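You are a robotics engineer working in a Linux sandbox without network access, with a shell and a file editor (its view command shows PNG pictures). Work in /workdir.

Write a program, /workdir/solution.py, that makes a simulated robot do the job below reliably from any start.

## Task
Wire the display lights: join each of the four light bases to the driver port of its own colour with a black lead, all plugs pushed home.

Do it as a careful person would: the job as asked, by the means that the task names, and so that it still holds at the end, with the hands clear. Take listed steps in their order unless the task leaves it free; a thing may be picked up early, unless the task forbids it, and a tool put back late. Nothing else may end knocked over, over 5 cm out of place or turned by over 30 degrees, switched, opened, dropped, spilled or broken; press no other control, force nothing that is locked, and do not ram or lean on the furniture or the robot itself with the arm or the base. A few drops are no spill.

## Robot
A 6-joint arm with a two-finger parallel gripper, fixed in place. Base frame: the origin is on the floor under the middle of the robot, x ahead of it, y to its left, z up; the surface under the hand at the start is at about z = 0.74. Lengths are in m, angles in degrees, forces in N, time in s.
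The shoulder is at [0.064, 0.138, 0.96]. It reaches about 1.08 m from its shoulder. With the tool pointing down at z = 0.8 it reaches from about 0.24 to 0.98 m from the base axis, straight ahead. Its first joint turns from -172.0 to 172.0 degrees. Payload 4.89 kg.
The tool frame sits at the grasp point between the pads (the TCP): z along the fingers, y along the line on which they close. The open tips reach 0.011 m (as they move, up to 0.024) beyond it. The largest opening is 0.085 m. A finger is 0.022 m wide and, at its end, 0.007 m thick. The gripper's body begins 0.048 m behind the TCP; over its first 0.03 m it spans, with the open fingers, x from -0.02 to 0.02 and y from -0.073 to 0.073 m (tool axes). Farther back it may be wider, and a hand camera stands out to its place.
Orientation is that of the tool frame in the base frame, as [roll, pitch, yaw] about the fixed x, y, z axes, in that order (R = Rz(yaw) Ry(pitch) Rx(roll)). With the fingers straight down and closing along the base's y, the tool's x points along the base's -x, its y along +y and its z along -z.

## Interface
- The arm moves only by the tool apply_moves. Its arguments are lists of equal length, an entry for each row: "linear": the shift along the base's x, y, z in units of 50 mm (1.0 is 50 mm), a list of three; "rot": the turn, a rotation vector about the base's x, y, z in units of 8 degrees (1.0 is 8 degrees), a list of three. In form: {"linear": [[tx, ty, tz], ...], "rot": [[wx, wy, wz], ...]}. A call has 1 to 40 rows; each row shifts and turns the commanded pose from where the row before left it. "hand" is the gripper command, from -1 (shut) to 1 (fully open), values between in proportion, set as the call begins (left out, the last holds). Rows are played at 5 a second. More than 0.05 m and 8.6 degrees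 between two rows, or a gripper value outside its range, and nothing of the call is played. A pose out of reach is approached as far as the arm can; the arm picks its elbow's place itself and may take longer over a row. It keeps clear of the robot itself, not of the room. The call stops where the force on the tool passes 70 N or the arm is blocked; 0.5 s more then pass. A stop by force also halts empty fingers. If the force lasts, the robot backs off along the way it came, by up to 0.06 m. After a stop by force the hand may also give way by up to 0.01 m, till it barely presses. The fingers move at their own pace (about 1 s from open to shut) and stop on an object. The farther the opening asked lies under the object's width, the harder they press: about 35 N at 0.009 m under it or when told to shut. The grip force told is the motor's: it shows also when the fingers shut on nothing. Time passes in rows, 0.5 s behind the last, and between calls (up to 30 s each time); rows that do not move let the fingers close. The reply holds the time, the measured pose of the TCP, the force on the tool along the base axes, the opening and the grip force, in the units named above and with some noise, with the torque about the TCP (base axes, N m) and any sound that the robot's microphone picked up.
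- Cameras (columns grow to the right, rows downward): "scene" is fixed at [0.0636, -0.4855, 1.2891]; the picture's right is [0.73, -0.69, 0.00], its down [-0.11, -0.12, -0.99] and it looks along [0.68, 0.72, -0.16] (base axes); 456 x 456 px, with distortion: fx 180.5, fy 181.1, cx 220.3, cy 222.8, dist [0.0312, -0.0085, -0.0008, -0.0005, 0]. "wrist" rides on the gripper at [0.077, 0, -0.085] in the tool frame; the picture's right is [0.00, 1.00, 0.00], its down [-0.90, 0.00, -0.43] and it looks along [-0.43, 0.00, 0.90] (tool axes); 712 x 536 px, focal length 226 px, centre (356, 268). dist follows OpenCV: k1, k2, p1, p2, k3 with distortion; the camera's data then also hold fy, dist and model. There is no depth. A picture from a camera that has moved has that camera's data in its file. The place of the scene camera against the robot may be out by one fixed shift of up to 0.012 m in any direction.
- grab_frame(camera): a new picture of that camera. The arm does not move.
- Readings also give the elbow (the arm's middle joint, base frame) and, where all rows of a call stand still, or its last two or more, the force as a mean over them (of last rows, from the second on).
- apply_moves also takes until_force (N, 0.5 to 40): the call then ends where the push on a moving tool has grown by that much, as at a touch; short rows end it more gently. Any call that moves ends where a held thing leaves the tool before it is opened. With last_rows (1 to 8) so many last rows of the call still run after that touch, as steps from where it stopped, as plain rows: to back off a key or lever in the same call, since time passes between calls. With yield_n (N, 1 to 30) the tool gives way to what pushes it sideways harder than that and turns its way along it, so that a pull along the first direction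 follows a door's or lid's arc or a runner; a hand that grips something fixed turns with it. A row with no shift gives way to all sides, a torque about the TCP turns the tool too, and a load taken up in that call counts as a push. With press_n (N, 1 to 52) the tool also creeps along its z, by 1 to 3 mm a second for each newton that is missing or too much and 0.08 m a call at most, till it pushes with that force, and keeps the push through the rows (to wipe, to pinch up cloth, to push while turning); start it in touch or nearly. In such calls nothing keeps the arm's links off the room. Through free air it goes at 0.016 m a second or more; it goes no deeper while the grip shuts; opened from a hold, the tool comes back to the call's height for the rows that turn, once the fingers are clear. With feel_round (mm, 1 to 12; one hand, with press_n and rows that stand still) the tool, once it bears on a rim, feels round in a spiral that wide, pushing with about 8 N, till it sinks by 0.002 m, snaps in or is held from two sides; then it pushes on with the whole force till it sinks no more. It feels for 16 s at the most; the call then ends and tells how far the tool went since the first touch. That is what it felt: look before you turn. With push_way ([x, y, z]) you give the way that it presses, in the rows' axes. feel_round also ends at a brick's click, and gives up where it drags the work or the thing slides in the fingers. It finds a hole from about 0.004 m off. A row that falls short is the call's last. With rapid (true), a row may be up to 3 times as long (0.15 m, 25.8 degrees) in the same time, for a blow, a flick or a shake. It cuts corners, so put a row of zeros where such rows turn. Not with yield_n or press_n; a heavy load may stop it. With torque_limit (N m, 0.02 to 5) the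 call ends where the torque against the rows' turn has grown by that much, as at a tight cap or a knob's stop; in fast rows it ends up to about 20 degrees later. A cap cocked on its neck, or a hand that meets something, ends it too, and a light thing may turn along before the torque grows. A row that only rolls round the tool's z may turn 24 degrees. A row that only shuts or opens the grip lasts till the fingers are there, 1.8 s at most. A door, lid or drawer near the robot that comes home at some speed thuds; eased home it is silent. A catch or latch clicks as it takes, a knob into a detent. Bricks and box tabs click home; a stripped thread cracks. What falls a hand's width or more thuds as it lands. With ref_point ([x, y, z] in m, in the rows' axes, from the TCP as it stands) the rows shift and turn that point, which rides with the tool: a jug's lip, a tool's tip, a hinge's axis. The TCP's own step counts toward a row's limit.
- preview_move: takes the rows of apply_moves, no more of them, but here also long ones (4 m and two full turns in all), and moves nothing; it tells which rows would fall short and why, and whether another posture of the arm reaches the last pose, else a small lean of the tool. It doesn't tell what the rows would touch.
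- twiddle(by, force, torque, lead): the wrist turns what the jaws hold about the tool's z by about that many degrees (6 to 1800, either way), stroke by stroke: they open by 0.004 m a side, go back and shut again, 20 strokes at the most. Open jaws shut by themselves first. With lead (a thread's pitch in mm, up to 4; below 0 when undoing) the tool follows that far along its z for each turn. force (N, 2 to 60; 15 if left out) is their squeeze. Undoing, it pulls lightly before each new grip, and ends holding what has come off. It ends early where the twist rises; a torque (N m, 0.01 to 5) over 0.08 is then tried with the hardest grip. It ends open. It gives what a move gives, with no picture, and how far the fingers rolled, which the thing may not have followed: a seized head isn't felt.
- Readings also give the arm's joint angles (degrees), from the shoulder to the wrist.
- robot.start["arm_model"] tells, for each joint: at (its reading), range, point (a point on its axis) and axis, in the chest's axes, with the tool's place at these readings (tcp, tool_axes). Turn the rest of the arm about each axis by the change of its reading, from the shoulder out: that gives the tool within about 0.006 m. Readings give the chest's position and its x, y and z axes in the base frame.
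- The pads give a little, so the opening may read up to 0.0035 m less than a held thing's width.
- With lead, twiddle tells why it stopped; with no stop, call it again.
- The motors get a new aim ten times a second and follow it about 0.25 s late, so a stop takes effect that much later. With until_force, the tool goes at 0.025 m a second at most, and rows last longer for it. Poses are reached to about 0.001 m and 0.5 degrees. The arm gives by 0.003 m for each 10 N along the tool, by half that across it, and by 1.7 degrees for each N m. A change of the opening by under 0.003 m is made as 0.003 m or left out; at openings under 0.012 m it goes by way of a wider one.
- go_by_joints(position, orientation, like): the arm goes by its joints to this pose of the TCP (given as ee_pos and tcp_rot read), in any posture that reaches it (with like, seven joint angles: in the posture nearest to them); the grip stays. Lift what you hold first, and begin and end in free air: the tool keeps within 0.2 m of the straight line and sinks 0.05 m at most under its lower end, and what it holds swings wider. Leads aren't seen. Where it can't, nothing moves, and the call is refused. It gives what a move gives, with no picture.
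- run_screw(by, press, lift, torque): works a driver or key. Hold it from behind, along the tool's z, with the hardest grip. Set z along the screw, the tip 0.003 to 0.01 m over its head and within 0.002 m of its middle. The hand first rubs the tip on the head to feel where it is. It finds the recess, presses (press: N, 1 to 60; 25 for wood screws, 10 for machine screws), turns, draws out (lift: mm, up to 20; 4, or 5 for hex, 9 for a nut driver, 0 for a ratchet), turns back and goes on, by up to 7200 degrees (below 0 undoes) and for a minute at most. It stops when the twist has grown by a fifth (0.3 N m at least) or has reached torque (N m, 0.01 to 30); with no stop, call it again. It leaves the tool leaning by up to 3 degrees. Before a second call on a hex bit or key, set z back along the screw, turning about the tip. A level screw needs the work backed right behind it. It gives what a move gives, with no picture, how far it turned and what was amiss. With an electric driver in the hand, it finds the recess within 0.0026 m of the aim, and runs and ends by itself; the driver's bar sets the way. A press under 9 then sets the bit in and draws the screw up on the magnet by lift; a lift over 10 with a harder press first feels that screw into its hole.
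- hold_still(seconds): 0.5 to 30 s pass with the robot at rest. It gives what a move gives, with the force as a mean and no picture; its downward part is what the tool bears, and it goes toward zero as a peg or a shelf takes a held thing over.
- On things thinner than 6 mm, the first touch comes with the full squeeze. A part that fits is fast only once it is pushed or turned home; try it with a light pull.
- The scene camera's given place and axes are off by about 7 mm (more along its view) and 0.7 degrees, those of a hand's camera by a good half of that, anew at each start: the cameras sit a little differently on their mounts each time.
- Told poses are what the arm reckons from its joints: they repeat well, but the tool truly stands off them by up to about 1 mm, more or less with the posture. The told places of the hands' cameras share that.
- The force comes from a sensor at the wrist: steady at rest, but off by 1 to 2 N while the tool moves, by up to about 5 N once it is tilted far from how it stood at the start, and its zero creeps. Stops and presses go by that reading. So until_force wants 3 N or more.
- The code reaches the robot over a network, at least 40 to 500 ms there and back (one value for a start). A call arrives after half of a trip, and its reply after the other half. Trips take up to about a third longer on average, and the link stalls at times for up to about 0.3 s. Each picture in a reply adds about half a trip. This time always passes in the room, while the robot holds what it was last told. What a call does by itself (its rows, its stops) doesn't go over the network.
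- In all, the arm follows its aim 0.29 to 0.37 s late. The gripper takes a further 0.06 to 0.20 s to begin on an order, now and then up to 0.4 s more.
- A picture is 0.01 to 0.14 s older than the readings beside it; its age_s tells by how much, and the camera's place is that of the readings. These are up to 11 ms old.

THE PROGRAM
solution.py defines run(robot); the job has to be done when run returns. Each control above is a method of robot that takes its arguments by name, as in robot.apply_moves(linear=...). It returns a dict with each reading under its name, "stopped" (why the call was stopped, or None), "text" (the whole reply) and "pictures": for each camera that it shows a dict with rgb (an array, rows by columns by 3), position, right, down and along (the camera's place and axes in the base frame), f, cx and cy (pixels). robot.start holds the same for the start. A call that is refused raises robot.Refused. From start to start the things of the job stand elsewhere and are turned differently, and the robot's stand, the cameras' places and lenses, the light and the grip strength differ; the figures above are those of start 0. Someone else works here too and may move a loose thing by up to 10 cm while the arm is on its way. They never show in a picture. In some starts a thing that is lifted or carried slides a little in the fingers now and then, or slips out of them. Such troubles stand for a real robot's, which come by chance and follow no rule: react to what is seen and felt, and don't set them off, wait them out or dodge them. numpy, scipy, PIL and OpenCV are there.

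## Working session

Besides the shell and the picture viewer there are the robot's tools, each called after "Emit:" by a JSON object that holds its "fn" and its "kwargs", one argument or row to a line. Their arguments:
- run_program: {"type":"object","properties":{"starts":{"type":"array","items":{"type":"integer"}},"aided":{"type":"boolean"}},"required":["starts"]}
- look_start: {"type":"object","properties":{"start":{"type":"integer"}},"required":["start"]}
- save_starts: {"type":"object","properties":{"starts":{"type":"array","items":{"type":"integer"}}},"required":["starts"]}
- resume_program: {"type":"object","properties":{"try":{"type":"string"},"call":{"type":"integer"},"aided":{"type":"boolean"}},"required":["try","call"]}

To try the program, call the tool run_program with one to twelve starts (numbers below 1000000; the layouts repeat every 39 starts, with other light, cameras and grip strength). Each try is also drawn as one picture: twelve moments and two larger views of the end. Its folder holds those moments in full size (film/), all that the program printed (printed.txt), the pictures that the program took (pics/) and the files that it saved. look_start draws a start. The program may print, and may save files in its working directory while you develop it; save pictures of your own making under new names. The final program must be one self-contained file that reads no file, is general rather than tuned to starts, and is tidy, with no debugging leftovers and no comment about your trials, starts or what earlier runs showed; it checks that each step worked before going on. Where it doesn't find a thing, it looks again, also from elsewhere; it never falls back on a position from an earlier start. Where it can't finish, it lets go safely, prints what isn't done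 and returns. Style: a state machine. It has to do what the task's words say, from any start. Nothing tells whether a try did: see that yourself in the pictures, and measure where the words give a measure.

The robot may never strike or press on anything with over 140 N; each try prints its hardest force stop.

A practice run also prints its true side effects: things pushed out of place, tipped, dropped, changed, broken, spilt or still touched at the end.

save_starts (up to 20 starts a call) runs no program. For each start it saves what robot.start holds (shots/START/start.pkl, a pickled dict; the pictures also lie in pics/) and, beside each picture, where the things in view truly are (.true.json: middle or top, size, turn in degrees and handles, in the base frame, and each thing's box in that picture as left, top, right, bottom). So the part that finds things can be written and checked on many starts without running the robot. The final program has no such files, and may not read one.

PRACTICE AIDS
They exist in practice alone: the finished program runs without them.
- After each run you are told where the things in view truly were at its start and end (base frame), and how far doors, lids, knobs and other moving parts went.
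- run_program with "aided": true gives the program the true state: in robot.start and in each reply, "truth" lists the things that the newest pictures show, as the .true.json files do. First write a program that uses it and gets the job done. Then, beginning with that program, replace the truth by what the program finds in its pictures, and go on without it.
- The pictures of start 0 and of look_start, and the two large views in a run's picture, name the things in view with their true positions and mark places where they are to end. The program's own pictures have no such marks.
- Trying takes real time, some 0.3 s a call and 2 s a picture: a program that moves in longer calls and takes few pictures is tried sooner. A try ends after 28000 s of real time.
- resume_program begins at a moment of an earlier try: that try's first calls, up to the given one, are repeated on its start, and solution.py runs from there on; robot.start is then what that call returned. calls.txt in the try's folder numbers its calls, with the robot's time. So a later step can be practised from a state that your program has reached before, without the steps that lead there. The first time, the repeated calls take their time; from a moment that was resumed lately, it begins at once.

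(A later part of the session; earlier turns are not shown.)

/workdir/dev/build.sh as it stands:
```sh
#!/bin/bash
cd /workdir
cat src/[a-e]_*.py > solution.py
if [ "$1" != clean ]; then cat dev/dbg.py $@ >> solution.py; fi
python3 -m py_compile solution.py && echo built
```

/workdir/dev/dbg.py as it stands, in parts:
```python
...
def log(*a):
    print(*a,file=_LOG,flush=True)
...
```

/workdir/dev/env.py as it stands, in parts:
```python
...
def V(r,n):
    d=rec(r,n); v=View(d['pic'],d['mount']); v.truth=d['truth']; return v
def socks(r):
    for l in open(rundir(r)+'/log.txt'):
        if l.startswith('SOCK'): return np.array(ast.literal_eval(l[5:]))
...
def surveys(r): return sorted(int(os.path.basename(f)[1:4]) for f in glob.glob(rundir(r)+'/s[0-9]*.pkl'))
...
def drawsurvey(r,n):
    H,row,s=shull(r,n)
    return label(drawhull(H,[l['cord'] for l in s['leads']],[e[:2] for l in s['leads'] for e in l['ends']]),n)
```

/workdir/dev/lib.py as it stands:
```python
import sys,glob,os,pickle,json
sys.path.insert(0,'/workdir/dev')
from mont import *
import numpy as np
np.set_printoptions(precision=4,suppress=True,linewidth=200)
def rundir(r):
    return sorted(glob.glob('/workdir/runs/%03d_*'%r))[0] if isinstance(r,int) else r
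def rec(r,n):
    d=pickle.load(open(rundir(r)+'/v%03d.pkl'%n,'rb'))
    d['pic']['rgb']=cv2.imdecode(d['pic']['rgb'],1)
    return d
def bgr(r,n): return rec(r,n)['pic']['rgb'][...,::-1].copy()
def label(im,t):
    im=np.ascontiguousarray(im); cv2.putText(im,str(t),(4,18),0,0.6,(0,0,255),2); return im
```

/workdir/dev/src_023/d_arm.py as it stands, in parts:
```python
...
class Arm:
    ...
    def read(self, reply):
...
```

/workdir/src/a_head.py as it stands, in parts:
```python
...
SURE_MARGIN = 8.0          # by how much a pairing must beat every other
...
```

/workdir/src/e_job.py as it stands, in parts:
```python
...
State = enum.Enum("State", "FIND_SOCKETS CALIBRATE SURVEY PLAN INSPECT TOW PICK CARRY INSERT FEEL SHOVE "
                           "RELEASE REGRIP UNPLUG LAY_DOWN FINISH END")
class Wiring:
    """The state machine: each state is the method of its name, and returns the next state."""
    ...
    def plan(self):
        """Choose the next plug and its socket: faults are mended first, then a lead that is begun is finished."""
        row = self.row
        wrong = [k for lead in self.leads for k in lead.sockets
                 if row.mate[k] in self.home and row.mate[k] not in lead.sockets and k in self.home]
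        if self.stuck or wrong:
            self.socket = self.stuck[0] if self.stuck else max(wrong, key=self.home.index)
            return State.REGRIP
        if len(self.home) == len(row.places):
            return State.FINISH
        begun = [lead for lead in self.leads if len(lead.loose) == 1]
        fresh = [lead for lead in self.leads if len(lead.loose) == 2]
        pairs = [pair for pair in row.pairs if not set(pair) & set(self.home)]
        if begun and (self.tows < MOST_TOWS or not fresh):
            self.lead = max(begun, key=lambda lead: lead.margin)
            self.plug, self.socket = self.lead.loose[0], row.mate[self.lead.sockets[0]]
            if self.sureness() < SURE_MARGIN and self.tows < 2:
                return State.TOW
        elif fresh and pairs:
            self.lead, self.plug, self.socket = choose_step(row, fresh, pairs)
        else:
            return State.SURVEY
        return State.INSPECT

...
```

View /workdir/dev/v.png

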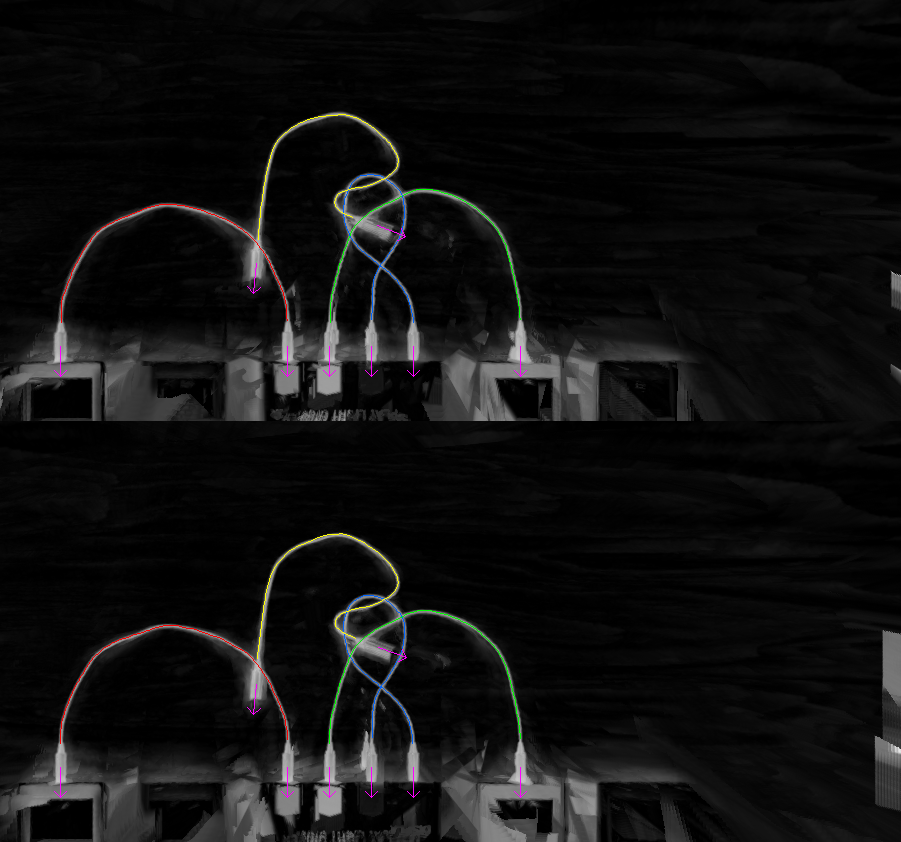

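View /workdir/dev/v2.png

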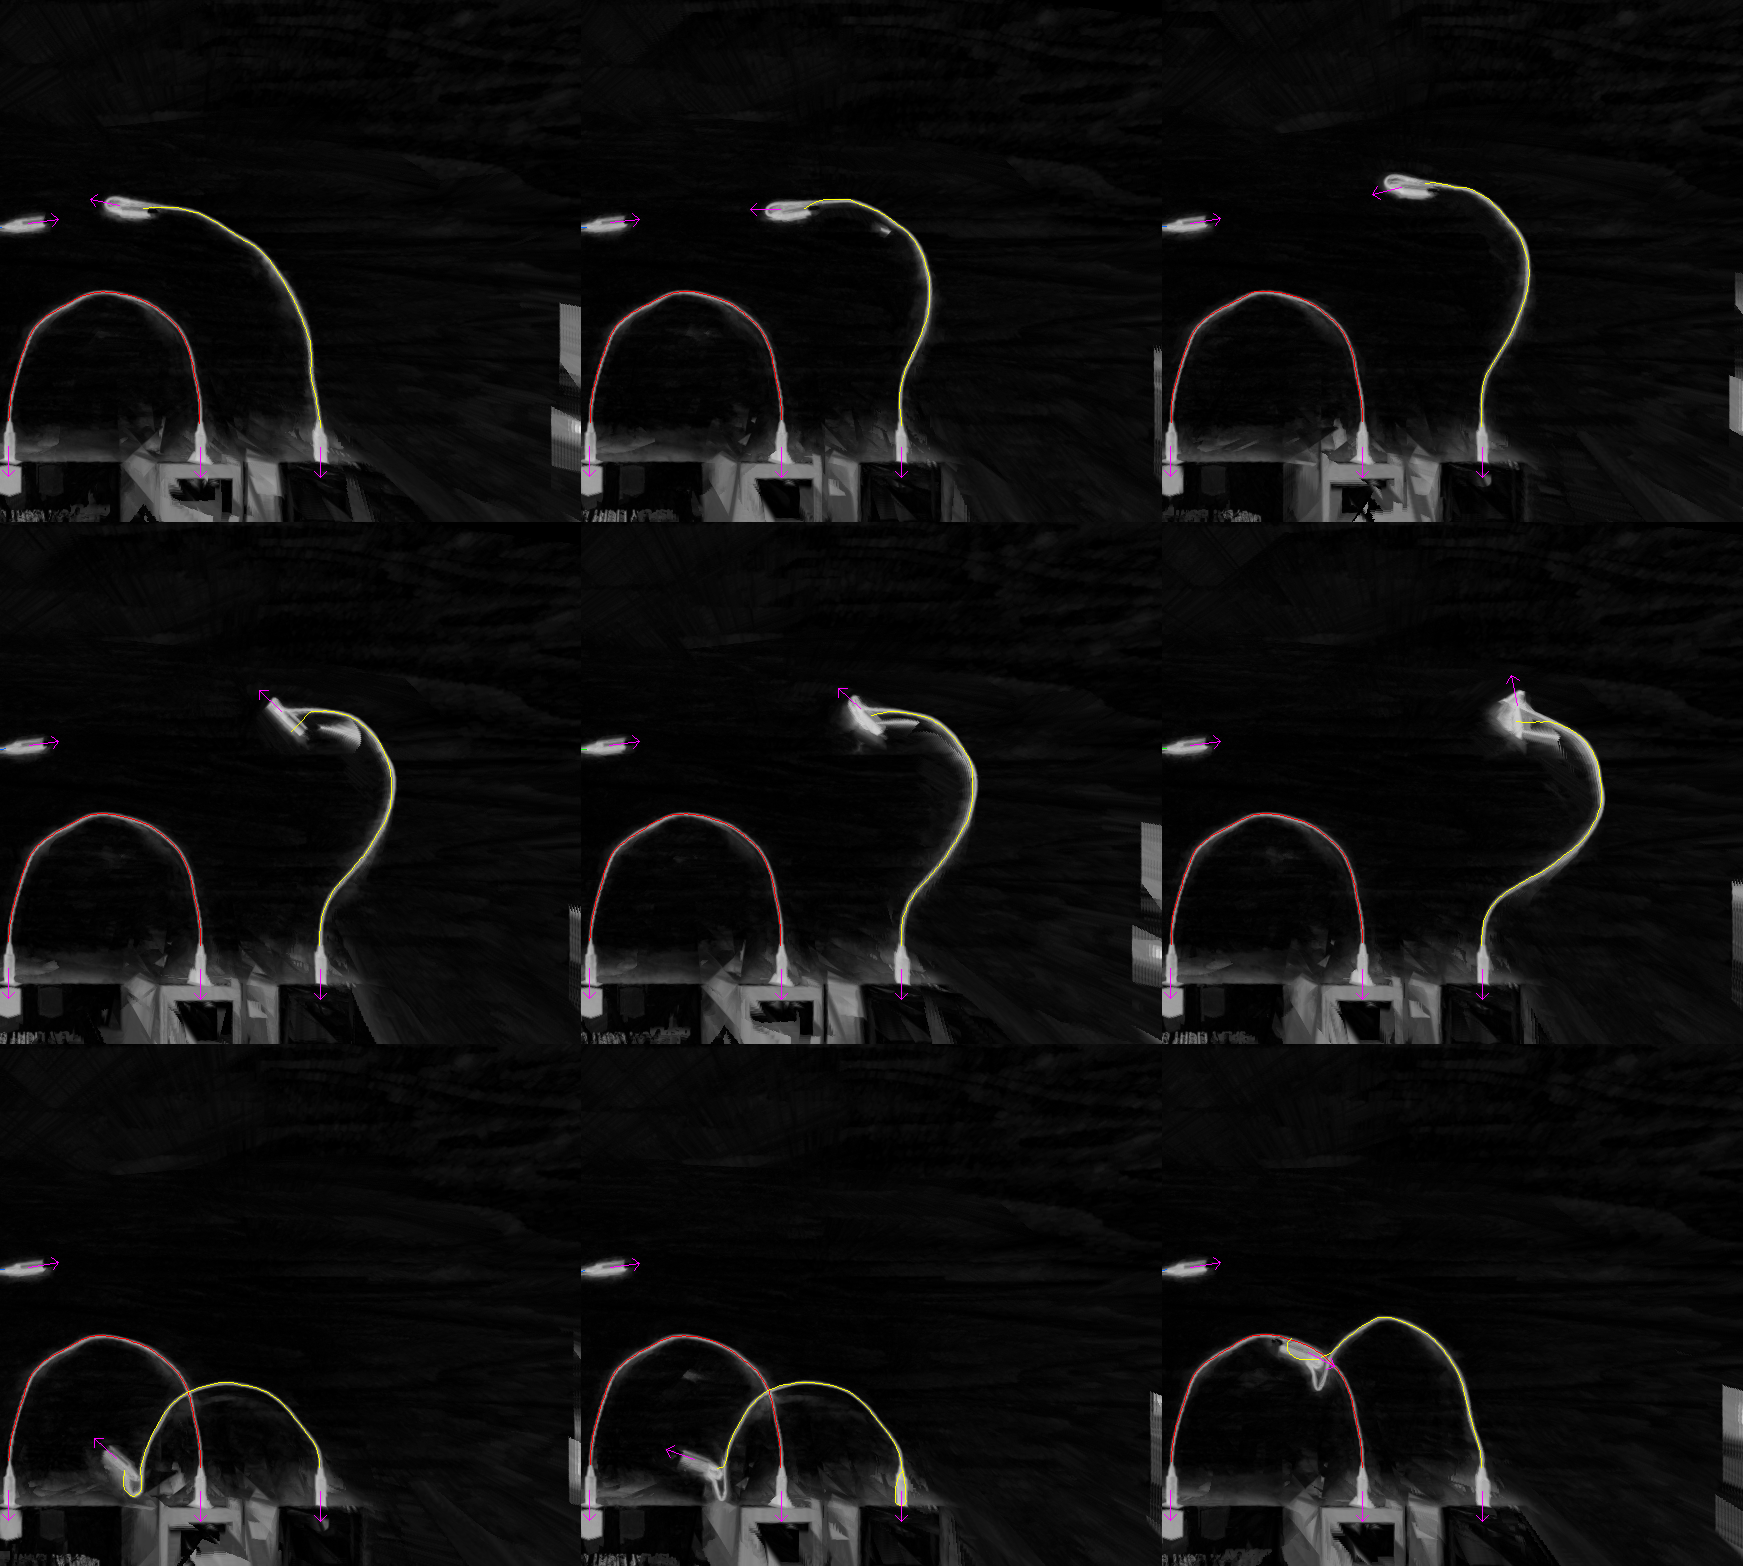

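```bash
cd /workdir && grep '^< SURVEY' runs/024_start38/log.txt | sed -n '7,12p' | sed 's/ 0\.7[4-8][0-9][0-9] y/ y/g' | cut -c1-520; python3 - <<'E'
exec(open('/workdir/dev/env.py').read())
r='/workdir/runs/024_start38'
S=surveys(r); print(S)
ims=[drawsurvey(r,n)[60:,400:] for n in S[7:11]]
cv2.imwrite('/workdir/dev/v.png',np.vstack([np.hstack(ims[:2]),np.hstack(ims[2:])]))
E
```

```text
< SURVEY PLAN v73-79 cpu12.3 home [6, 3, 5] stuck [] [(0.8058 0.2302 y0 p0 s1.00 k3) (0.8057 0.4211 y0 p0 s1.00 k6) c-18.9 m95.6] [(0.7750 -0.0153 y19 p0 s0.41 kNone) (0.8168 -0.1319 y20 p0 s0.33 kNone) c6.2 m83.8] [(0.8057 0.3143 y0 p0 s1.00 k5) (0.7196 0.4640 y10 p0 s0.47 kNone) c6.3 m67.0] [(0.7716 0.1918 y-7 p0 s0.42 kNone) (0.6636 0.2875 y-84 p16 s0.28 kNone) c31.8 m3.7]
< SURVEY PLAN v84-90 cpu13.1 home [6, 3, 5] stuck [] [(0.8058 0.2302 y0 p0 s1.00 k3) (0.8057 0.4211 y0 p0 s1.00 k6) c-18.9 m58.9] [(0.8171 -0.1317 y19 p0 s0.50 kNone) (0.7748 -0.0154 y20 p0 s0.40 kNone) c5.2 m84.8] [(0.8057 0.3143 y0 p0 s1.00 k5) (0.5205 0.4648 y71 p0 s0.35 kNone) c8.2 m26.4] [(0.7714 0.1918 y-7 p0 s0.45 kNone) (0.5125 0.4257 y107 p6 s0.20 kNone) c18.2 m21.6]
< SURVEY PLAN v91-97 cpu13.3 home [6, 3, 5] stuck [] [(0.8058 0.2302 y0 p0 s1.00 k3) (0.8057 0.4211 y0 p0 s1.00 k6) c-17.7 m59.3] [(0.8057 0.3143 y0 p0 s1.00 k5) (0.5501 0.4046 y77 p0 s0.36 kNone) c8.4 m8.4] [(0.7750 -0.0152 y20 p0 s0.38 kNone) (0.8123 -0.1281 y8 p-4 s0.20 kNone) c19.9 m12.8] [(0.7719 0.1909 y-1 p0 s0.43 kNone) (0.6832 0.2780 y86 p0 s0.27 kNone) c82.8 m7.2]
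< SURVEY PLAN v98-104 cpu10.6 home [6, 3, 5] stuck [] [(0.8058 0.2302 y0 p0 s1.00 k3) (0.8057 0.4211 y0 p0 s1.00 k6) c-20.7 m78.6] [(0.7725 0.1902 y2 p0 s0.42 kNone) (0.5592 0.3647 y65 p0 s0.35 kNone) c8.7 m3.7] [(0.7750 -0.0155 y20 p0 s0.41 kNone) (0.8139 -0.1294 y9 p-4 s0.24 kNone) c18.1 m71.9]
< SURVEY PLAN v109-115 cpu10.9 home [6, 3, 5, 4] stuck [] [(0.8058 0.2302 y0 p0 s1.00 k3) (0.8057 0.4211 y0 p0 s1.00 k6) c-18.0 m4.0] [(0.8170 -0.1318 y19 p0 s0.46 kNone) (0.7745 -0.0151 y19 p0 s0.43 kNone) c6.3 m83.7] [(0.8058 0.2723 y0 p0 s1.00 k4) (0.7726 0.1895 y6 p0 s0.45 kNone) c8.4 m4.0] [(0.8057 0.3143 y0 p0 s1.00 k5) (0.6887 0.2776 y86 p2 s0.23 kNone) c78.1 m4.0]
< SURVEY PLAN v116-122 cpu12.1 home [6, 3, 5, 4] stuck [] [(0.8058 0.2302 y0 p0 s1.00 k3) (0.8057 0.4211 y0 p0 s1.00 k6) c-21.5 m65.5] [(0.7747 -0.0154 y20 p0 s0.41 kNone) (0.8141 -0.1303 y10 p-4 s0.29 kNone) c9.5 m4.2] [(0.8058 0.2723 y0 p0 s1.00 k4) (0.8057 0.3143 y0 p0 s1.00 k5) c20.1 m65.5] [(0.7328 0.1867 y1 p0 s0.46 kNone) (0.6854 0.2787 y69 p1 s0.30 kNone) c32.3 m21.3]
[7, 18, 29, 40, 51, 62, 73, 84, 91, 98, 109, 116, 123, 134, 145, 152, 163, 170, 177, 184, 191, 198, 205, 212, 219, 226]
```

View /workdir/dev/v.png

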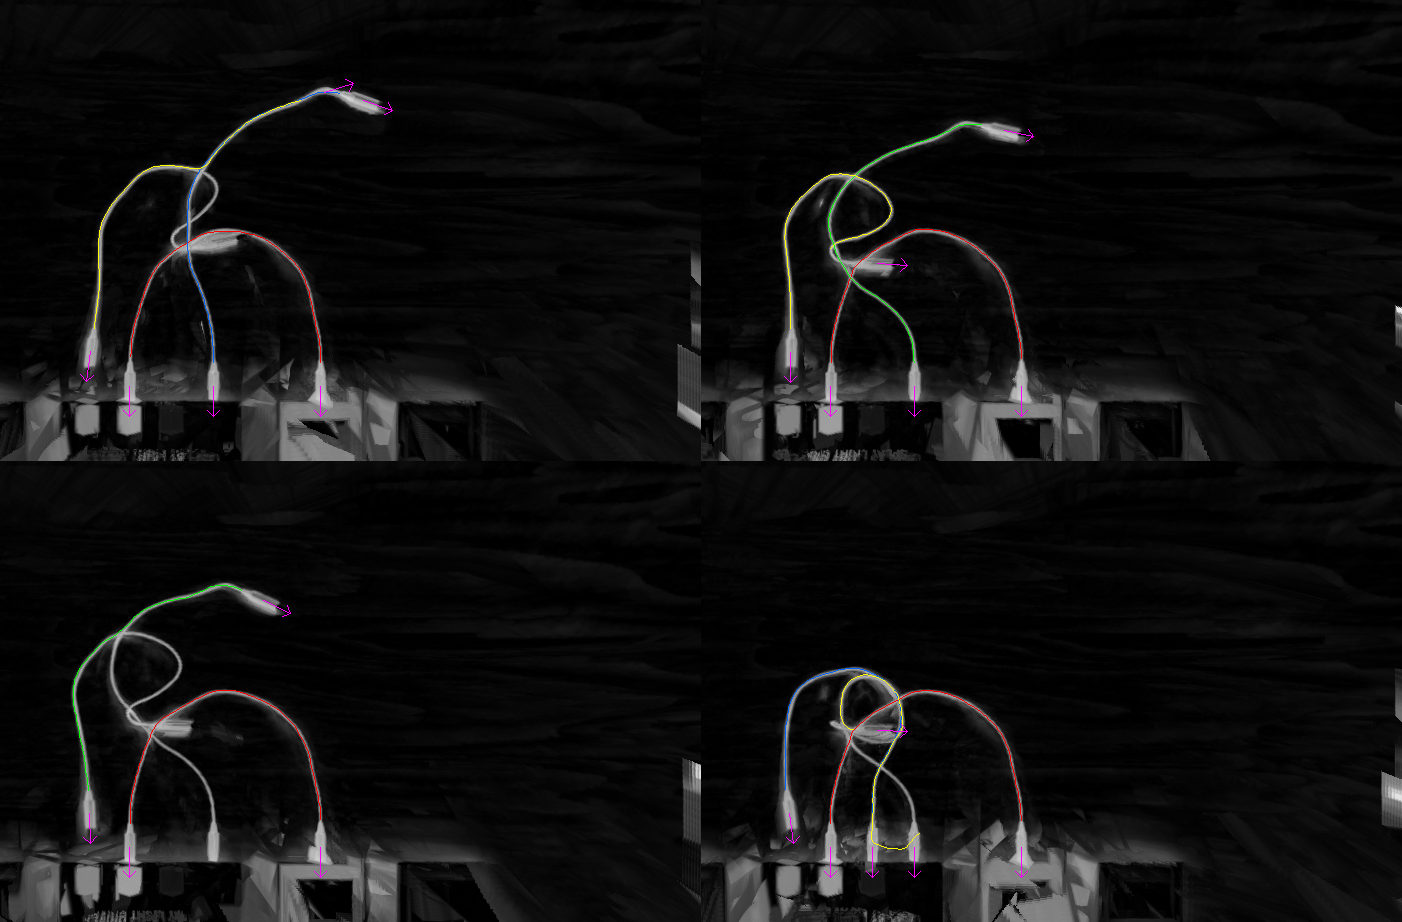

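```bash
cd /workdir && python3 - <<'E'
def sub(f,a,b):
    s=open(f).read(); assert s.count(a)==1,(f,a,s.count(a)); open(f,'w').write(s.replace(a,b))
e='src/e_job.py'
sub(e,'''        wrong = [k for lead in self.leads for k in lead.sockets
                 if row.mate[k] in self.home and row.mate[k] not in lead.sockets and k in self.home]
''','''        wrong = [k for lead in self.leads for k in lead.sockets
                 if k in self.home and row.mate[k] not in lead.sockets and (row.mate[k] in self.home or not lead.loose)]
''')
sub(e,'''        pairs = [pair for pair in row.pairs if not set(pair) & set(self.home)]
''','''        if len(self.home) % 2:
            fresh = [lead for lead in fresh if lead.margin >= SURE_MARGIN] or fresh
        pairs = [pair for pair in row.pairs if not set(pair) & set(self.home)]
''')
E
cat > dev/f3.py <<'E'

# fault injection: second plug into a socket of another colour
_W=[0]; _plan=Wiring.plan
def plan(w):
    r=_plan(w)
    if r==State.INSPECT and len(w.home)==3 and not _W[0]:
        free=[k for k in range(8) if k not in w.home and k!=w.socket]
        w.socket=min(free,key=lambda k:abs(k-w.socket)); log('FAULT wrong socket',w.socket)
    if len(w.home)==4: _W[0]=1
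    return r
Wiring.plan=plan
MOST_ROUNDS=26
E
dev/build.sh dev/f3.py
```

```text
built
```

Emit:
{"fn": "run_program", "kwargs": {
  "starts": [38,28,34],
  "aided": true
}}

```text
start 38: the program ran to its end; ended at 1025 s after 532 calls; force stops 0; side effects: none; picture: runs/025_start38/film.png
truly, at the start (base frame, m): black lead middle [0.593, 0.415, 0.743]; lead plug middle [0.711, 0.456, 0.746], turned -100.0 degrees; lead plug middle [0.69, 0.335, 0.746], turned -101.0 degrees; black lead middle [0.617, 0.322, 0.743]; lead plug middle [0.714, 0.401, 0.746], turned -81.0 degrees; lead plug middle [0.735, 0.279, 0.746], turned -81.0 degrees; black lead middle [0.666, 0.256, 0.742]; lead plug middle [0.778, 0.313, 0.746], turned -93.0 degrees; lead plug middle [0.772, 0.189, 0.746], turned -93.0 degrees; black lead middle [0.693, -0.112, 0.742]; lead plug middle [0.775, -0.017, 0.746], turned -70.0 degrees; lead plug middle [0.817, -0.134, 0.746], turned -70.0 degrees
truly, at the end (base frame, m): black lead middle [0.71, 0.425, 0.759]; lead plug middle [0.805, 0.539, 0.78], turned -90.0 degrees; lead plug middle [0.805, 0.313, 0.779], turned -91.0 degrees; black lead middle [0.706, 0.321, 0.759]; lead plug middle [0.805, 0.42, 0.78], turned -90.0 degrees; lead plug middle [0.805, 0.229, 0.78], turned -90.0 degrees; black lead middle [0.705, 0.181, 0.757]; lead plug middle [0.805, 0.271, 0.78], turned -90.0 degrees; lead plug middle [0.805, 0.08, 0.78], turned -90.0 degrees; black lead middle [0.71, 0.069, 0.759]; lead plug middle [0.805, 0.187, 0.78], turned -90.0 degrees; lead plug middle [0.806, -0.04, 0.78], turned -90.0 degrees
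All four leads are plugged in.

start 28: the program ran to its end; ended at 1050 s after 530 calls; force stops 0; side effects: none; picture: runs/025_start28/film.png
truly, at the start (base frame, m): black lead middle [0.496, 0.334, 0.743]; lead plug middle [0.585, 0.423, 0.746], turned -74.0 degrees; lead plug middle [0.618, 0.303, 0.746], turned -74.0 degrees; black lead middle [0.668, 0.317, 0.743]; lead plug middle [0.78, 0.402, 0.746], turned -97.0 degrees; lead plug middle [0.764, 0.28, 0.746], turned -97.0 degrees; black lead middle [0.608, 0.117, 0.742]; lead plug middle [0.707, 0.194, 0.746], turned -82.0 degrees; lead plug middle [0.725, 0.071, 0.746], turned -82.0 degrees; black lead middle [0.663, -0.081, 0.742]; lead plug middle [0.781, -0.039, 0.746], turned -100.0 degrees; lead plug middle [0.759, -0.161, 0.746], turned -100.0 degrees
truly, at the end (base frame, m): black lead middle [0.704, 0.277, 0.76]; lead plug middle [0.805, 0.37, 0.78], turned -90.0 degrees; lead plug middle [0.804, 0.179, 0.78], turned -90.0 degrees; black lead middle [0.714, 0.357, 0.761]; lead plug middle [0.805, 0.49, 0.78], turned -90.0 degrees; lead plug middle [0.805, 0.263, 0.779], turned -91.0 degrees; black lead middle [0.705, 0.133, 0.758]; lead plug middle [0.805, 0.22, 0.78], turned -89.0 degrees; lead plug middle [0.804, 0.03, 0.78], turned -90.0 degrees; black lead middle [0.709, 0.024, 0.76]; lead plug middle [0.805, 0.137, 0.78], turned -90.0 degrees; lead plug middle [0.804, -0.09, 0.78], turned -91.0 degrees
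All four leads are plugged in.

start 34: the program ran to its end; ended at 1454 s after 735 calls; force stops 0; side effects: none; picture: runs/025_start34/film.png
truly, at the start (base frame, m): black lead middle [0.623, -0.026, 0.742]; lead plug middle [0.743, 0.009, 0.746], turned -103.0 degrees; lead plug middle [0.715, -0.112, 0.746], turned -103.0 degrees; black lead middle [0.636, -0.094, 0.743]; lead plug middle [0.749, -0.04, 0.746], turned -95.0 degrees; lead plug middle [0.74, -0.164, 0.746], turned -94.0 degrees; black lead middle [0.629, -0.271, 0.743]; lead plug middle [0.747, -0.227, 0.746], turned -99.0 degrees; lead plug middle [0.727, -0.349, 0.746], turned -98.0 degrees; black lead middle [0.647, -0.37, 0.742]; lead plug middle [0.759, -0.313, 0.746], turned -93.0 degrees; lead plug middle [0.753, -0.437, 0.746], turned -93.0 degrees
truly, at the end (base frame, m): black lead middle [0.709, -0.025, 0.759]; lead plug middle [0.804, 0.09, 0.78], turned -91.0 degrees; lead plug middle [0.805, -0.137, 0.78], turned -90.0 degrees; black lead middle [0.703, -0.123, 0.759]; lead plug middle [0.805, -0.03, 0.78], turned -90.0 degrees; lead plug middle [0.804, -0.221, 0.78], turned -90.0 degrees; black lead middle [0.704, -0.275, 0.759]; lead plug middle [0.804, -0.179, 0.78], turned -90.0 degrees; lead plug middle [0.805, -0.37, 0.78], turned -90.0 degrees; black lead middle [0.71, -0.376, 0.759]; lead plug middle [0.805, -0.263, 0.781], turned -90.0 degrees; lead plug middle [0.805, -0.49, 0.78], turned -90.0 degrees
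All four leads are plugged in.
```

```bash
cd /workdir && python3 dev/rep.py 025; grep '^< \(PLAN\|INSPECT\|TOW\|PICK\|CARRY\|INSERT\|REGRIP\|UNPLUG\|LAY\)\|FAULT' runs/025_start34/log.txt | cut -c1-110 | tail -75
```

```text
025_start28 FCsipcnR sipcnR sipcnSHOVER sipcnR sREGRIPUNPLUGLAYsipcnR sipcnSHOVER sipcnR sipcnR siTOWsipcnR send 
   off 0.0 grip 27.3 16/-0.1 14/0.8 21/-2.2 21/6.2 20/0.4 18/1.4 22/-2.4 17/6.2 9/0.4 10/0.4 9/1.6 leads 444444444444 stops [] ['heard: pop']
025_start34 FCsipcnR sipcnR sipcnSHOVER sREGRIPUNPLUGLAYsipcnR sipcnR sREGRIPUNPLUGLAYsipcnR sipcnR siTOWsTOWsipcnSHOVER sREGRIPUNPLUGLAYsipcnR sipcnR sipcnR send 
   off -0.9 grip 33.6 18/-0.4 13/0.7 23/-2.8 52/0.3 21/-2.8 13/0.2 14/1.2 15/0.4 23/-3.1 53/-0.2 22/-1.5 16/0.7 21/-2.8 leads 44444444444444444 stops ['lay_down'] ['heard: pop']
025_start38 FCsipcnR sipcnR siTOWsipcnR sipcnR sREGRIPUNPLUGLAYsipcnR sipcnR sipcnR sipcnR siTOWsipcnR send 
   off -0.9 grip 31.5 21/-2.5 12/0.4 11/-0.4 10/0.2 10/-0.4 20/-0.2 13/0.1 18/0.1 19/1.5 leads 4444444444444 stops [] ['heard: pop']
< PLAN INSPECT v15-14 cpu0.0 (0.7578 -0.3129 0.7447 y-2 p0 s0.48 kNone) -> 2
< INSPECT PICK v15-18 cpu0.3 (0.7579 -0.3131 0.7450 y-2 p0 s0.00 kNone) -> 2
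< PICK CARRY v19-18 cpu0.0 (0.7579 -0.3131 0.7450 y-2 p0 s0.00 kNone) -> 2
< CARRY INSERT v19-18 cpu0.0 
< INSERT RELEASE v19-18 cpu0.0 gap=-0.4 off=-0.5 snap=True
< PLAN INSPECT v26-25 cpu0.0 (0.7526 -0.4374 0.7446 y-7 p0 s0.48 kNone) -> 0
< INSPECT PICK v26-29 cpu0.3 (0.7526 -0.4374 0.7450 y-7 p0 s0.00 kNone) -> 0
< PICK CARRY v30-29 cpu0.0 (0.7526 -0.4374 0.7450 y-7 p0 s0.00 kNone) -> 0
< CARRY INSERT v30-29 cpu0.0 
< INSERT RELEASE v30-29 cpu0.0 gap=0.7 off=-0.5 snap=True
< PLAN INSPECT v37-36 cpu0.0 (0.7268 -0.3506 0.7447 y-4 p0 s0.47 kNone) -> 1
< INSPECT PICK v37-40 cpu0.3 (0.7272 -0.3508 0.7450 y-4 p0 s0.00 kNone) -> 1
< PICK CARRY v41-40 cpu0.0 (0.7272 -0.3508 0.7450 y-4 p0 s0.00 kNone) -> 1
< CARRY INSERT v41-40 cpu0.0 
< INSERT SHOVE v41-40 cpu0.0 gap=-2.8 off=-0.5 snap=False
< PLAN REGRIP v48-47 cpu0.0 (0.7272 -0.3508 0.7450 y-4 p0 s0.00 kNone) -> 1
< REGRIP UNPLUG v48-47 cpu0.0 
< UNPLUG LAY_DOWN v48-47 cpu0.0 
< LAY_DOWN SURVEY v48-47 cpu0.0 
< PLAN INSPECT v55-54 cpu0.0 (0.7182 -0.3393 0.7449 y3 p-1 s0.46 kNone) -> 1
< INSPECT PICK v55-58 cpu0.3 (0.7184 -0.3393 0.7450 y3 p0 s0.00 kNone) -> 1
< PICK CARRY v59-58 cpu0.0 (0.7184 -0.3393 0.7450 y3 p0 s0.00 kNone) -> 1
< CARRY INSERT v59-58 cpu0.0 
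< INSERT RELEASE v59-58 cpu0.0 gap=-2.8 off=-0.4 snap=True
< PLAN INSPECT v66-65 cpu0.0 (0.7485 -0.2259 0.7448 y3 p0 s0.47 kNone) -> 4
FAULT wrong socket 3
< INSPECT PICK v66-69 cpu0.3 (0.7490 -0.2259 0.7450 y3 p0 s0.00 kNone) -> 3
< PICK CARRY v70-69 cpu0.0 (0.7490 -0.2259 0.7450 y3 p0 s0.00 kNone) -> 3
< CARRY INSERT v70-69 cpu0.0 
< INSERT RELEASE v70-69 cpu0.0 gap=0.2 off=-0.8 snap=True
< PLAN REGRIP v77-76 cpu0.0 (0.7490 -0.2259 0.7450 y3 p0 s0.00 kNone) -> 3
< REGRIP UNPLUG v77-76 cpu0.0 
< UNPLUG LAY_DOWN v77-76 cpu0.0 
< LAY_DOWN SURVEY v77-76 cpu0.0 
< PLAN INSPECT v84-83 cpu0.0 (0.6924 -0.1862 0.7446 y31 p0 s0.36 kNone) -> 4
< INSPECT PICK v84-87 cpu0.3 (0.6923 -0.1862 0.7450 y31 p0 s0.00 kNone) -> 4
< PICK CARRY v88-87 cpu0.0 (0.6923 -0.1862 0.7450 y31 p0 s0.00 kNone) -> 4
< CARRY INSERT v88-87 cpu0.0 
< INSERT RELEASE v88-87 cpu0.0 gap=1.2 off=-0.7 snap=True
< PLAN INSPECT v95-94 cpu0.0 (0.7486 -0.0402 0.7449 y-4 p0 s0.46 kNone) -> 6
< INSPECT PICK v95-98 cpu0.4 (0.7490 -0.0403 0.7450 y-4 p0 s0.00 kNone) -> 6
< PICK CARRY v99-98 cpu0.0 (0.7490 -0.0403 0.7450 y-4 p0 s0.00 kNone) -> 6
< CARRY INSERT v99-98 cpu0.0 
< INSERT RELEASE v99-98 cpu0.0 gap=0.4 off=-0.6 snap=True
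< PLAN INSPECT v106-105 cpu0.0 (0.7387 -0.1646 0.7448 y-5 p0 s0.42 kNone) -> 3
< INSPECT TOW v106-105 cpu0.0 (0.7387 -0.1646 0.7448 y-5 p0 s0.42 kNone) -> 3
< TOW SURVEY v106-105 cpu0.4 (0.7387 -0.1646 0.7448 y-5 p0 s0.42 kNone) -> 3
< PLAN TOW v113-112 cpu0.0 (0.6894 -0.1574 0.7450 y-25 p0 s0.42 kNone) -> 3
< TOW SURVEY v113-112 cpu0.4 (0.6894 -0.1574 0.7450 y-25 p0 s0.42 kNone) -> 3
< PLAN INSPECT v120-119 cpu0.0 (0.6518 -0.1635 0.7452 y-42 p0 s0.41 kNone) -> 3
< INSPECT PICK v120-123 cpu0.3 (0.6517 -0.1635 0.7450 y-42 p0 s0.00 kNone) -> 3
< PICK CARRY v124-123 cpu0.0 (0.6517 -0.1635 0.7450 y-42 p0 s0.00 kNone) -> 3
< CARRY INSERT v124-123 cpu0.0 
< INSERT SHOVE v124-123 cpu0.0 gap=-3.1 off=-0.7 snap=False
< PLAN REGRIP v131-130 cpu0.0 (0.6517 -0.1635 0.7450 y-42 p0 s0.00 kNone) -> 3
< REGRIP UNPLUG v131-130 cpu0.0 
< UNPLUG LAY_DOWN v131-130 cpu0.0 
< LAY_DOWN SURVEY v131-130 cpu0.0 
< PLAN INSPECT v138-137 cpu0.0 (0.6892 -0.2492 0.7451 y-29 p0 s0.44 kNone) -> 3
< INSPECT PICK v138-141 cpu0.3 (0.6891 -0.2490 0.7450 y-28 p0 s0.00 kNone) -> 3
< PICK CARRY v142-141 cpu0.0 (0.6891 -0.2490 0.7450 y-28 p0 s0.00 kNone) -> 3
< CARRY INSERT v142-141 cpu0.0 
< INSERT RELEASE v142-141 cpu0.0 gap=-1.5 off=-0.5 snap=True
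< PLAN INSPECT v149-148 cpu0.0 (0.7138 -0.1115 0.7450 y-13 p0 s0.43 kNone) -> 5
< INSPECT PICK v149-152 cpu0.3 (0.7138 -0.1116 0.7450 y-13 p0 s0.00 kNone) -> 5
< PICK CARRY v153-152 cpu0.0 (0.7138 -0.1116 0.7450 y-13 p0 s0.00 kNone) -> 5
< CARRY INSERT v153-152 cpu0.0 
< INSERT RELEASE v153-152 cpu0.0 gap=0.7 off=-0.7 snap=True
< PLAN INSPECT v160-159 cpu0.0 (0.7442 0.0098 0.7449 y0 p0 s0.42 kNone) -> 7
< INSPECT PICK v160-163 cpu0.3 (0.7445 0.0097 0.7450 y-1 p0 s0.00 kNone) -> 7
< PICK CARRY v164-163 cpu0.0 (0.7445 0.0097 0.7450 y-1 p0 s0.00 kNone) -> 7
< CARRY INSERT v164-163 cpu0.0 
< INSERT RELEASE v164-163 cpu0.0 gap=-2.8 off=-0.9 snap=True
< PLAN FINISH v171-170 cpu0.0 (0.7445 0.0097 0.7450 y-1 p0 s0.00 kNone) -> 7
```

```bash
cd /workdir && awk '/^< CARRY INSERT v41-40/{p=1} p{print} /^< UNPLUG/{if(p) exit}' runs/025_start34/log.txt | sed "s/goal \[[^]]*\]//; s/{'step': 0.001}//" | cut -c1-260; python3 - <<'E'
exec(open('/workdir/dev/env.py').read())
r='/workdir/runs/025_start34'
print(socks(r))
for n in (41,42,124,125,126,127):
    print(n,[(t['centre'],t['yaw'],t['tilt']) for t in V(r,n).truth if t['name']=='lead plug' and t['centre'][2]>0.76])
E
```

```text
< CARRY INSERT v41-40 cpu0.0 
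> INSERT
  mv pushes t 269.3   pos [ 0.7817 -0.3702  0.8006] [-179.9, 20.2, 179.8] F [ 0.51  0.33 -0.14] T [-0.04, 0.05, 0.0] w 0.0116 33.9 []
  mv pushes t 271.0   pos [ 0.7832 -0.3702  0.8006] [-179.9, 20.2, 179.8] F [ 0.21  0.65 -0.21] T [-0.11, 0.0, -0.02] w 0.0116 33.4 []
  mv pushes t 272.6   pos [ 0.7849 -0.3704  0.8007] [179.7, 19.8, -179.8] F [ 0.09  0.14 -0.56] T [-0.03, -0.05, 0.02] w 0.0116 33.8 []
  mv pushes t 274.2   pos [ 0.7861 -0.3703  0.8005] [180.0, 19.9, 179.9] F [-3.14  0.16 -0.89] T [-0.04, -0.02, -0.01] w 0.0116 34.2 []
  mv pushes t 275.8   pos [ 0.7863 -0.3703  0.8005] [180.0, 19.8, 179.9] F [-4.25  0.17 -1.  ] T [-0.03, 0.08, 0.0] w 0.0116 33.7 []
  mv pushes t 277.4   pos [ 0.7872 -0.3705  0.8006] [-180.0, 19.7, 179.8] F [-5.89  0.49 -0.88] T [-0.03, 0.22, 0.0] w 0.0116 33.3 []
  mv pushes t 279.1   pos [ 0.7882 -0.3703  0.8007] [-180.0, 19.9, 179.8] F [-8.47  0.46 -0.33] T [-0.03, 0.25, 0.03] w 0.0116 34.0 []
  mv pushes t 280.7   pos [ 0.7886 -0.3706  0.8006] [179.9, 20.0, -179.8] F [-10.79   0.86  -0.44] T [-0.08, 0.36, -0.01] w 0.0116 33.8 []
  mv pushes t 282.3   pos [ 0.7891 -0.3703  0.8002] [-179.8, 19.7, 179.7] F [-12.98   0.8    0.13] T [-0.08, 0.36, -0.02] w 0.0116 34.6 []
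  mv pushes t 283.9   pos [ 0.7895 -0.3706  0.8   ] [-180.0, 20.1, -179.9] F [-16.4    0.68  -0.4 ] T [-0.03, 0.45, 0.03] w 0.0116 34.1 []
  mv pushes t 285.6   pos [ 0.7909 -0.3705  0.8004] [179.9, 19.7, 179.9] F [-17.47   0.05  -0.31] T [-0.03, 0.45, 0.01] w 0.0116 33.2 []
  mv pushes t 287.2   pos [ 0.7923 -0.3705  0.8009] [179.8, 20.0, 179.6] F [-18.51   0.44   0.28] T [-0.04, 0.42, 0.0] w 0.0116 33.6 []
  mv pushes t 288.8   pos [ 0.7933 -0.3705  0.8004] [-179.9, 19.9, -180.0] F [-20.3   -0.2   -0.31] T [-0.07, 0.42, -0.01] w 0.0116 33.9 []
  mv pushes t 290.4   pos [ 0.7944 -0.3705  0.8002] [-179.9, 19.9, -180.0] F [-20.8   -0.29  -0.54] T [-0.11, 0.35, -0.05] w 0.0116 33.6 []
  mv pushes t 292.1   pos [ 0.7951 -0.3705  0.7999] [179.9, 20.1, 179.8] F [-22.09  -0.36  -1.84] T [-0.06, 0.38, -0.02] w 0.0116 33.3 []
  mv pushes t 293.7   pos [ 0.7967 -0.3708  0.7997] [179.9, 20.0, 179.7] F [-22.58   0.2   -3.52] T [-0.02, 0.42, -0.01] w 0.0116 33.6 []
< INSERT SHOVE v41-40 cpu0.0 gap=-2.8 off=-0.5 snap=False
> SHOVE
  mv ease_off t 295.1  {} pos [ 0.7967 -0.3707  0.7997] [179.9, 20.1, 179.5] F [ 1.51 -2.43 -2.9 ] T [-0.09, -0.07, -0.07] w 0.0116 33.7 []
  mv grip t 297.5 goal None {'rest': 5, 'opening': 0.019} pos [ 0.7967 -0.3707  0.7997] [179.8, 20.0, 179.6] F [-0.19  0.2  -0.31] T [-0.05, -0.02, -0.01] w 0.0192 0.0 []
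  mv shove t 300.6  {'step': 0.004, 'until_force': 6.0} pos [ 0.7655 -0.37    0.7879] [179.8, 20.0, 179.6] F [1.24 0.24 0.39] T [0.01, 0.21, 0.03] w 0.0192 0.0 []
  mv trim t 302.0  {} pos [ 0.7654 -0.3714  0.7875] [179.8, 20.0, -179.9] F [0.75 0.56 0.14] T [-0.09, 0.07, -0.02] w 0.0192 0.1 []
  mv trim t 303.4  {} pos [ 0.766  -0.3706  0.7877] [179.8, 20.0, -179.9] F [0.84 0.33 0.05] T [0.0, 0.14, 0.0] w 0.0192 0.2 []
  mv grip t 305.8 goal None {'rest': 5, 'opening': 0.0} pos [ 0.7661 -0.3705  0.7876] [179.8, 20.0, 179.6] F [ 0.91  0.19 -0.17] T [-0.03, 0.04, 0.01] w 0.0056 31.5 []
  mv pushes t 307.4   pos [ 0.7661 -0.3708  0.7878] [-179.8, 19.6, -179.8] F [-4.07  0.03  0.19] T [0.0, 0.11, 0.04] w 0.0056 31.8 []
  mv pushes t 309.1   pos [ 0.766  -0.3709  0.7873] [-179.9, 20.1, -179.8] F [-7.76  0.5   1.08] T [0.07, 0.13, 0.07] w 0.0056 31.2 []
  mv pushes t 310.7   pos [ 0.7661 -0.371   0.7874] [-179.9, 19.8, 179.7] F [-12.55   0.3    1.67] T [0.1, 0.2, 0.11] w 0.0056 30.8 []
  mv pushes t 312.3   pos [ 0.7663 -0.3714  0.787 ] [180.0, 20.1, 179.6] F [-17.     0.42   1.44] T [0.05, 0.12, 0.09] w 0.0056 31.2 []
  mv pushes t 313.9   pos [ 0.7665 -0.3721  0.7876] [179.5, 19.8, 179.9] F [-21.9    1.36   0.91] T [0.04, 0.16, 0.07] w 0.0056 31.3 []
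  mv pushes t 315.6   pos [ 0.7666 -0.3721  0.7877] [-179.9, 19.8, 179.9] F [-25.92  -1.27   0.51] T [0.07, 0.14, 0.03] w 0.0056 31.3 []
  mv pushes t 317.2   pos [ 0.7675 -0.3721  0.7873] [-179.9, 19.9, 179.9] F [-27.69   0.38   1.72] T [0.15, 0.07, 0.1] w 0.006 31.3 []
  mv pushes t 318.8   pos [ 0.7699 -0.3723  0.7867] [-179.9, 19.8, -180.0] F [-27.53   0.08  -0.35] T [0.0, 0.07, 0.07] w 0.0064 32.4 []
  mv pushes t 320.4   pos [ 0.7703 -0.3722  0.7866] [179.9, 20.4, 179.8] F [-26.94   0.48  -1.64] T [0.05, 0.12, 0.1] w 0.0064 32.2 []
  mv pushes t 322.1   pos [ 0.7717 -0.3722  0.787 ] [-179.9, 19.9, -179.9] F [-29.48   0.97  -2.36] T [-0.07, 0.16, -0.01] w 0.0068 32.0 []
  mv pushes t 323.7   pos [ 0.7724 -0.372   0.787 ] [179.8, 19.7, 179.9] F [-30.15   0.89  -2.86] T [-0.06, 0.1, 0.0] w 0.0068 33.7 []
  mv pushes t 325.3   pos [ 0.7729 -0.3719  0.7874] [179.9, 19.7, 179.7] F [-31.46   0.86  -4.03] T [-0.04, 0.12, 0.04] w 0.0072 32.6 []
  mv pushes t 326.9   pos [ 0.773  -0.3721  0.7875] [180.0, 20.2, -180.0] F [-35.98   1.47  -4.07] T [-0.13, 0.18, 0.0] w 0.0072 33.4 []
  mv pushes t 328.5   pos [ 0.7732 -0.372   0.7877] [-180.0, 19.9, 179.8] F [-40.53   1.97  -3.28] T [-0.07, 0.26, 0.04] w 0.0072 32.8 []
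  mv pushes t 330.2   pos [ 0.7733 -0.372   0.7879] [-180.0, 19.9, 179.8] F [-45.14   2.36  -1.51] T [-0.07, 0.28, 0.05] w 0.0072 32.9 []
  mv pushes t 331.8   pos [ 0.7734 -0.372   0.7879] [-179.9, 19.8, 179.7] F [-47.22   1.35  -1.27] T [-0.07, 0.25, 0.05] w 0.0072 33.5 []
  mv pushes t 333.4   pos [ 0.7734 -0.3721  0.7878] [-179.9, 20.0, 179.9] F [-51.65   1.34  -0.71] T [-0.02, 0.3, 0.07] w 0.0072 32.3 []
< SHOVE RELEASE v41-40 cpu0.1 gap=0.3 off=-1.9 snap=False
> RELEASE
  mv ease_off t 334.8  {} pos [ 0.7732 -0.3718  0.7875] [-179.9, 19.9, 179.9] F [ 0.04 -1.72 -3.1 ] T [-0.03, 0.14, -0.01] w 0.0072 33.0 []
  mv grip t 337.5 goal None {'rest': 5, 'opening': 0.022} pos [ 0.7732 -0.3717  0.7872] [180.0, 20.0, 180.0] F [-0.06  0.21 -0.35] T [-0.05, -0.01, -0.01] w 0.022 0.0 []
  mv withdraw t 341.7  {'step': 0.01, 'until_force': 6.0} pos [ 0.7723 -0.3714  0.8641] [180.0, 20.0, 180.0] F [ 0.4  -0.07 -0.64] T [-0.04, 0.03, -0.01] w 0.022 0.0 []
< RELEASE SURVEY v41-40 cpu0.0 
> SURVEY
  mv look_at t 343.8  {'opening': 0.085} pos [ 0.7698 -0.4789  0.9108] [-179.9, -5.1, -173.2] F [-0.42 -0.48  0.52] T [0.09, -0.01, 0.02] w 0.0848 0.1 []
  mv look_at t 346.1  {'opening': 0.085} pos [ 0.6509 -0.406   0.9625] [-179.8, -14.9, -173.1] F [-0.52  0.   -0.4 ] T [-0.02, 0.02, 0.0] w 0.0848 0.0 []
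  mv look_at t 349.1  {'opening': 0.085} pos [ 0.5788 -0.3663  0.9157] [180.0, 27.8, -173.2] F [0.6  0.26 0.12] T [0.0, 0.05, 0.02] w 0.0848 0.0 []
  mv look_at t 352.3  {'opening': 0.085} pos [ 0.8154 -0.2025  0.9124] [-179.9, -20.2, -173.3] F [-0.27 -0.02  0.91] T [0.01, -0.01, 0.01] w 0.0848 0.1 []
  mv look_at t 355.2  {'opening': 0.085} pos [ 0.5785 -0.0854  0.9165] [-179.8, 28.1, -173.3] F [0.11 0.17 0.16] T [-0.05, 0.05, 0.0] w 0.0848 0.0 []
  mv look_at t 358.2  {'opening': 0.085} pos [ 0.6509 -0.0048  0.9626] [180.0, -14.8, -173.3] F [-0.54  0.01  0.06] T [-0.01, -0.06, 0.01] w 0.0848 0.2 []
  mv look_at t 360.8  {'opening': 0.085} pos [0.8149 0.0672 0.9126] [-179.9, -19.9, -173.2] F [-0.04  0.23  0.52] T [-0.02, -0.1, 0.05] w 0.0848 0.0 []
< SURVEY PLAN v41-47 cpu6.2 home [2, 0] stuck [1] [(0.8044 -0.4901 0.7790 y0 p0 s1.00 k0) (0.8048 -0.2632 0.7790 y0 p0 s1.00 k2) c-21.5 m111.5] [(0.7388 -0.1642 0.7447 y-4 p0 s0.46 kNone) (0.7486 -0.0401 0.7450 y-3 p0 s0.45 kNone) c7.1 m82.9] [(0.7425 0.0091 0
> PLAN
< PLAN REGRIP v48-47 cpu0.0 (0.7272 -0.3508 0.7450 y-4 p0 s0.00 kNone) -> 1
> REGRIP
  mv come_down t 370.7  {'opening': 0.019, 'rest': 4} pos [ 0.7563 -0.3694  0.8911] [-179.9, 19.9, -180.0] F [ 0.48  0.08 -0.06] T [-0.04, 0.01, 0.02] w 0.0196 0.1 []
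  mv come_down t 375.2  {'step': 0.01, 'until_force': 6.0} pos [ 0.7848 -0.3695  0.8134] [-179.9, 19.9, -180.0] F [0.74 0.41 0.35] T [-0.09, 0.1, 0.01] w 0.0196 0.1 []
  mv trim t 376.6  {} pos [ 0.7855 -0.3705  0.8127] [-179.9, 19.9, -180.0] F [0.4  0.57 0.2 ] T [-0.1, 0.03, -0.01] w 0.0196 0.1 []
  mv come_down t 378.3  {'step': 0.004, 'rest': 0, 'until_force': 6.0} pos [ 0.7897 -0.3698  0.801 ] [-179.9, 19.9, -180.0] F [ 1.  -0.3  0.2] T [0.03, 0.13, 0.05] w 0.0196 0.0 []
  mv regrip t 380.1  {'step': 0.002, 'until_force': 6.0} pos [ 0.7917 -0.3707  0.7959] [-179.9, 19.9, -180.0] F [0.64 0.03 0.22] T [-0.03, 0.07, 0.03] w 0.0196 0.1 []
  mv grip t 382.3 goal None {'rest': 5, 'opening': 0.0} pos [ 0.7916 -0.3708  0.7959] [-179.9, 19.9, -180.0] F [ 0.22 -0.33  0.22] T [0.0, 0.04, 0.03] w 0.0116 33.7 []
< REGRIP UNPLUG v48-47 cpu0.0 
> UNPLUG
  mv unplug t 386.3  {'step': 0.002, 'until_force': 40} pos [ 0.764  -0.3697  0.7957] [179.9, 20.0, 179.9] F [0.89 0.55 0.01] T [-0.04, 0.1, 0.03] w 0.0116 33.9 []
< UNPLUG LAY_DOWN v48-47 cpu0.0 
[[ 0.8184 -0.4901  0.779 ]
 [ 0.8187 -0.3703  0.779 ]
 [ 0.8188 -0.2632  0.779 ]
 [ 0.8189 -0.2212  0.779 ]
 [ 0.8189 -0.179   0.779 ]
 [ 0.8189 -0.137   0.779 ]
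 [ 0.8192 -0.0301  0.779 ]
 [ 0.8193  0.0899  0.779 ]]
41 [([0.802, -0.371, 0.782], -88.0, 84), ([0.805, -0.263, 0.781], -90.0, 88), ([0.805, -0.49, 0.78], -90.0, 90)]
42 [([0.802, -0.371, 0.782], -88.0, 84), ([0.805, -0.263, 0.781], -90.0, 88), ([0.805, -0.49, 0.78], -90.0, 90)]
124 [([0.805, -0.03, 0.78], -90.0, 91), ([0.802, -0.222, 0.783], -88.0, 81), ([0.804, -0.179, 0.78], -90.0, 90), ([0.805, -0.37, 0.78], -90.0, 90), ([0.805, -0.263, 0.781], -90.0, 88), ([0.805, -0.49, 0.78], -90.0, 90)]
125 [([0.805, -0.03, 0.78], -90.0, 91), ([0.802, -0.222, 0.783], -88.0, 81), ([0.804, -0.179, 0.78], -90.0, 90), ([0.805, -0.37, 0.78], -90.0, 90), ([0.805, -0.263, 0.781], -90.0, 88), ([0.805, -0.49, 0.78], -90.0, 90)]
126 [([0.805, -0.03, 0.78], -90.0, 91), ([0.802, -0.222, 0.783], -88.0, 81), ([0.804, -0.179, 0.78], -90.0, 90), ([0.805, -0.37, 0.78], -90.0, 90), ([0.805, -0.263, 0.781], -90.0, 88), ([0.805, -0.49, 0.78], -90.0, 90)]
127 [([0.805, -0.03, 0.78], -90.0, 91), ([0.802, -0.222, 0.783], -88.0, 81), ([0.804, -0.179, 0.78], -90.0, 90), ([0.805, -0.37, 0.78], -90.0, 90), ([0.805, -0.263, 0.781], -90.0, 88), ([0.805, -0.49, 0.78], -90.0, 90)]
```

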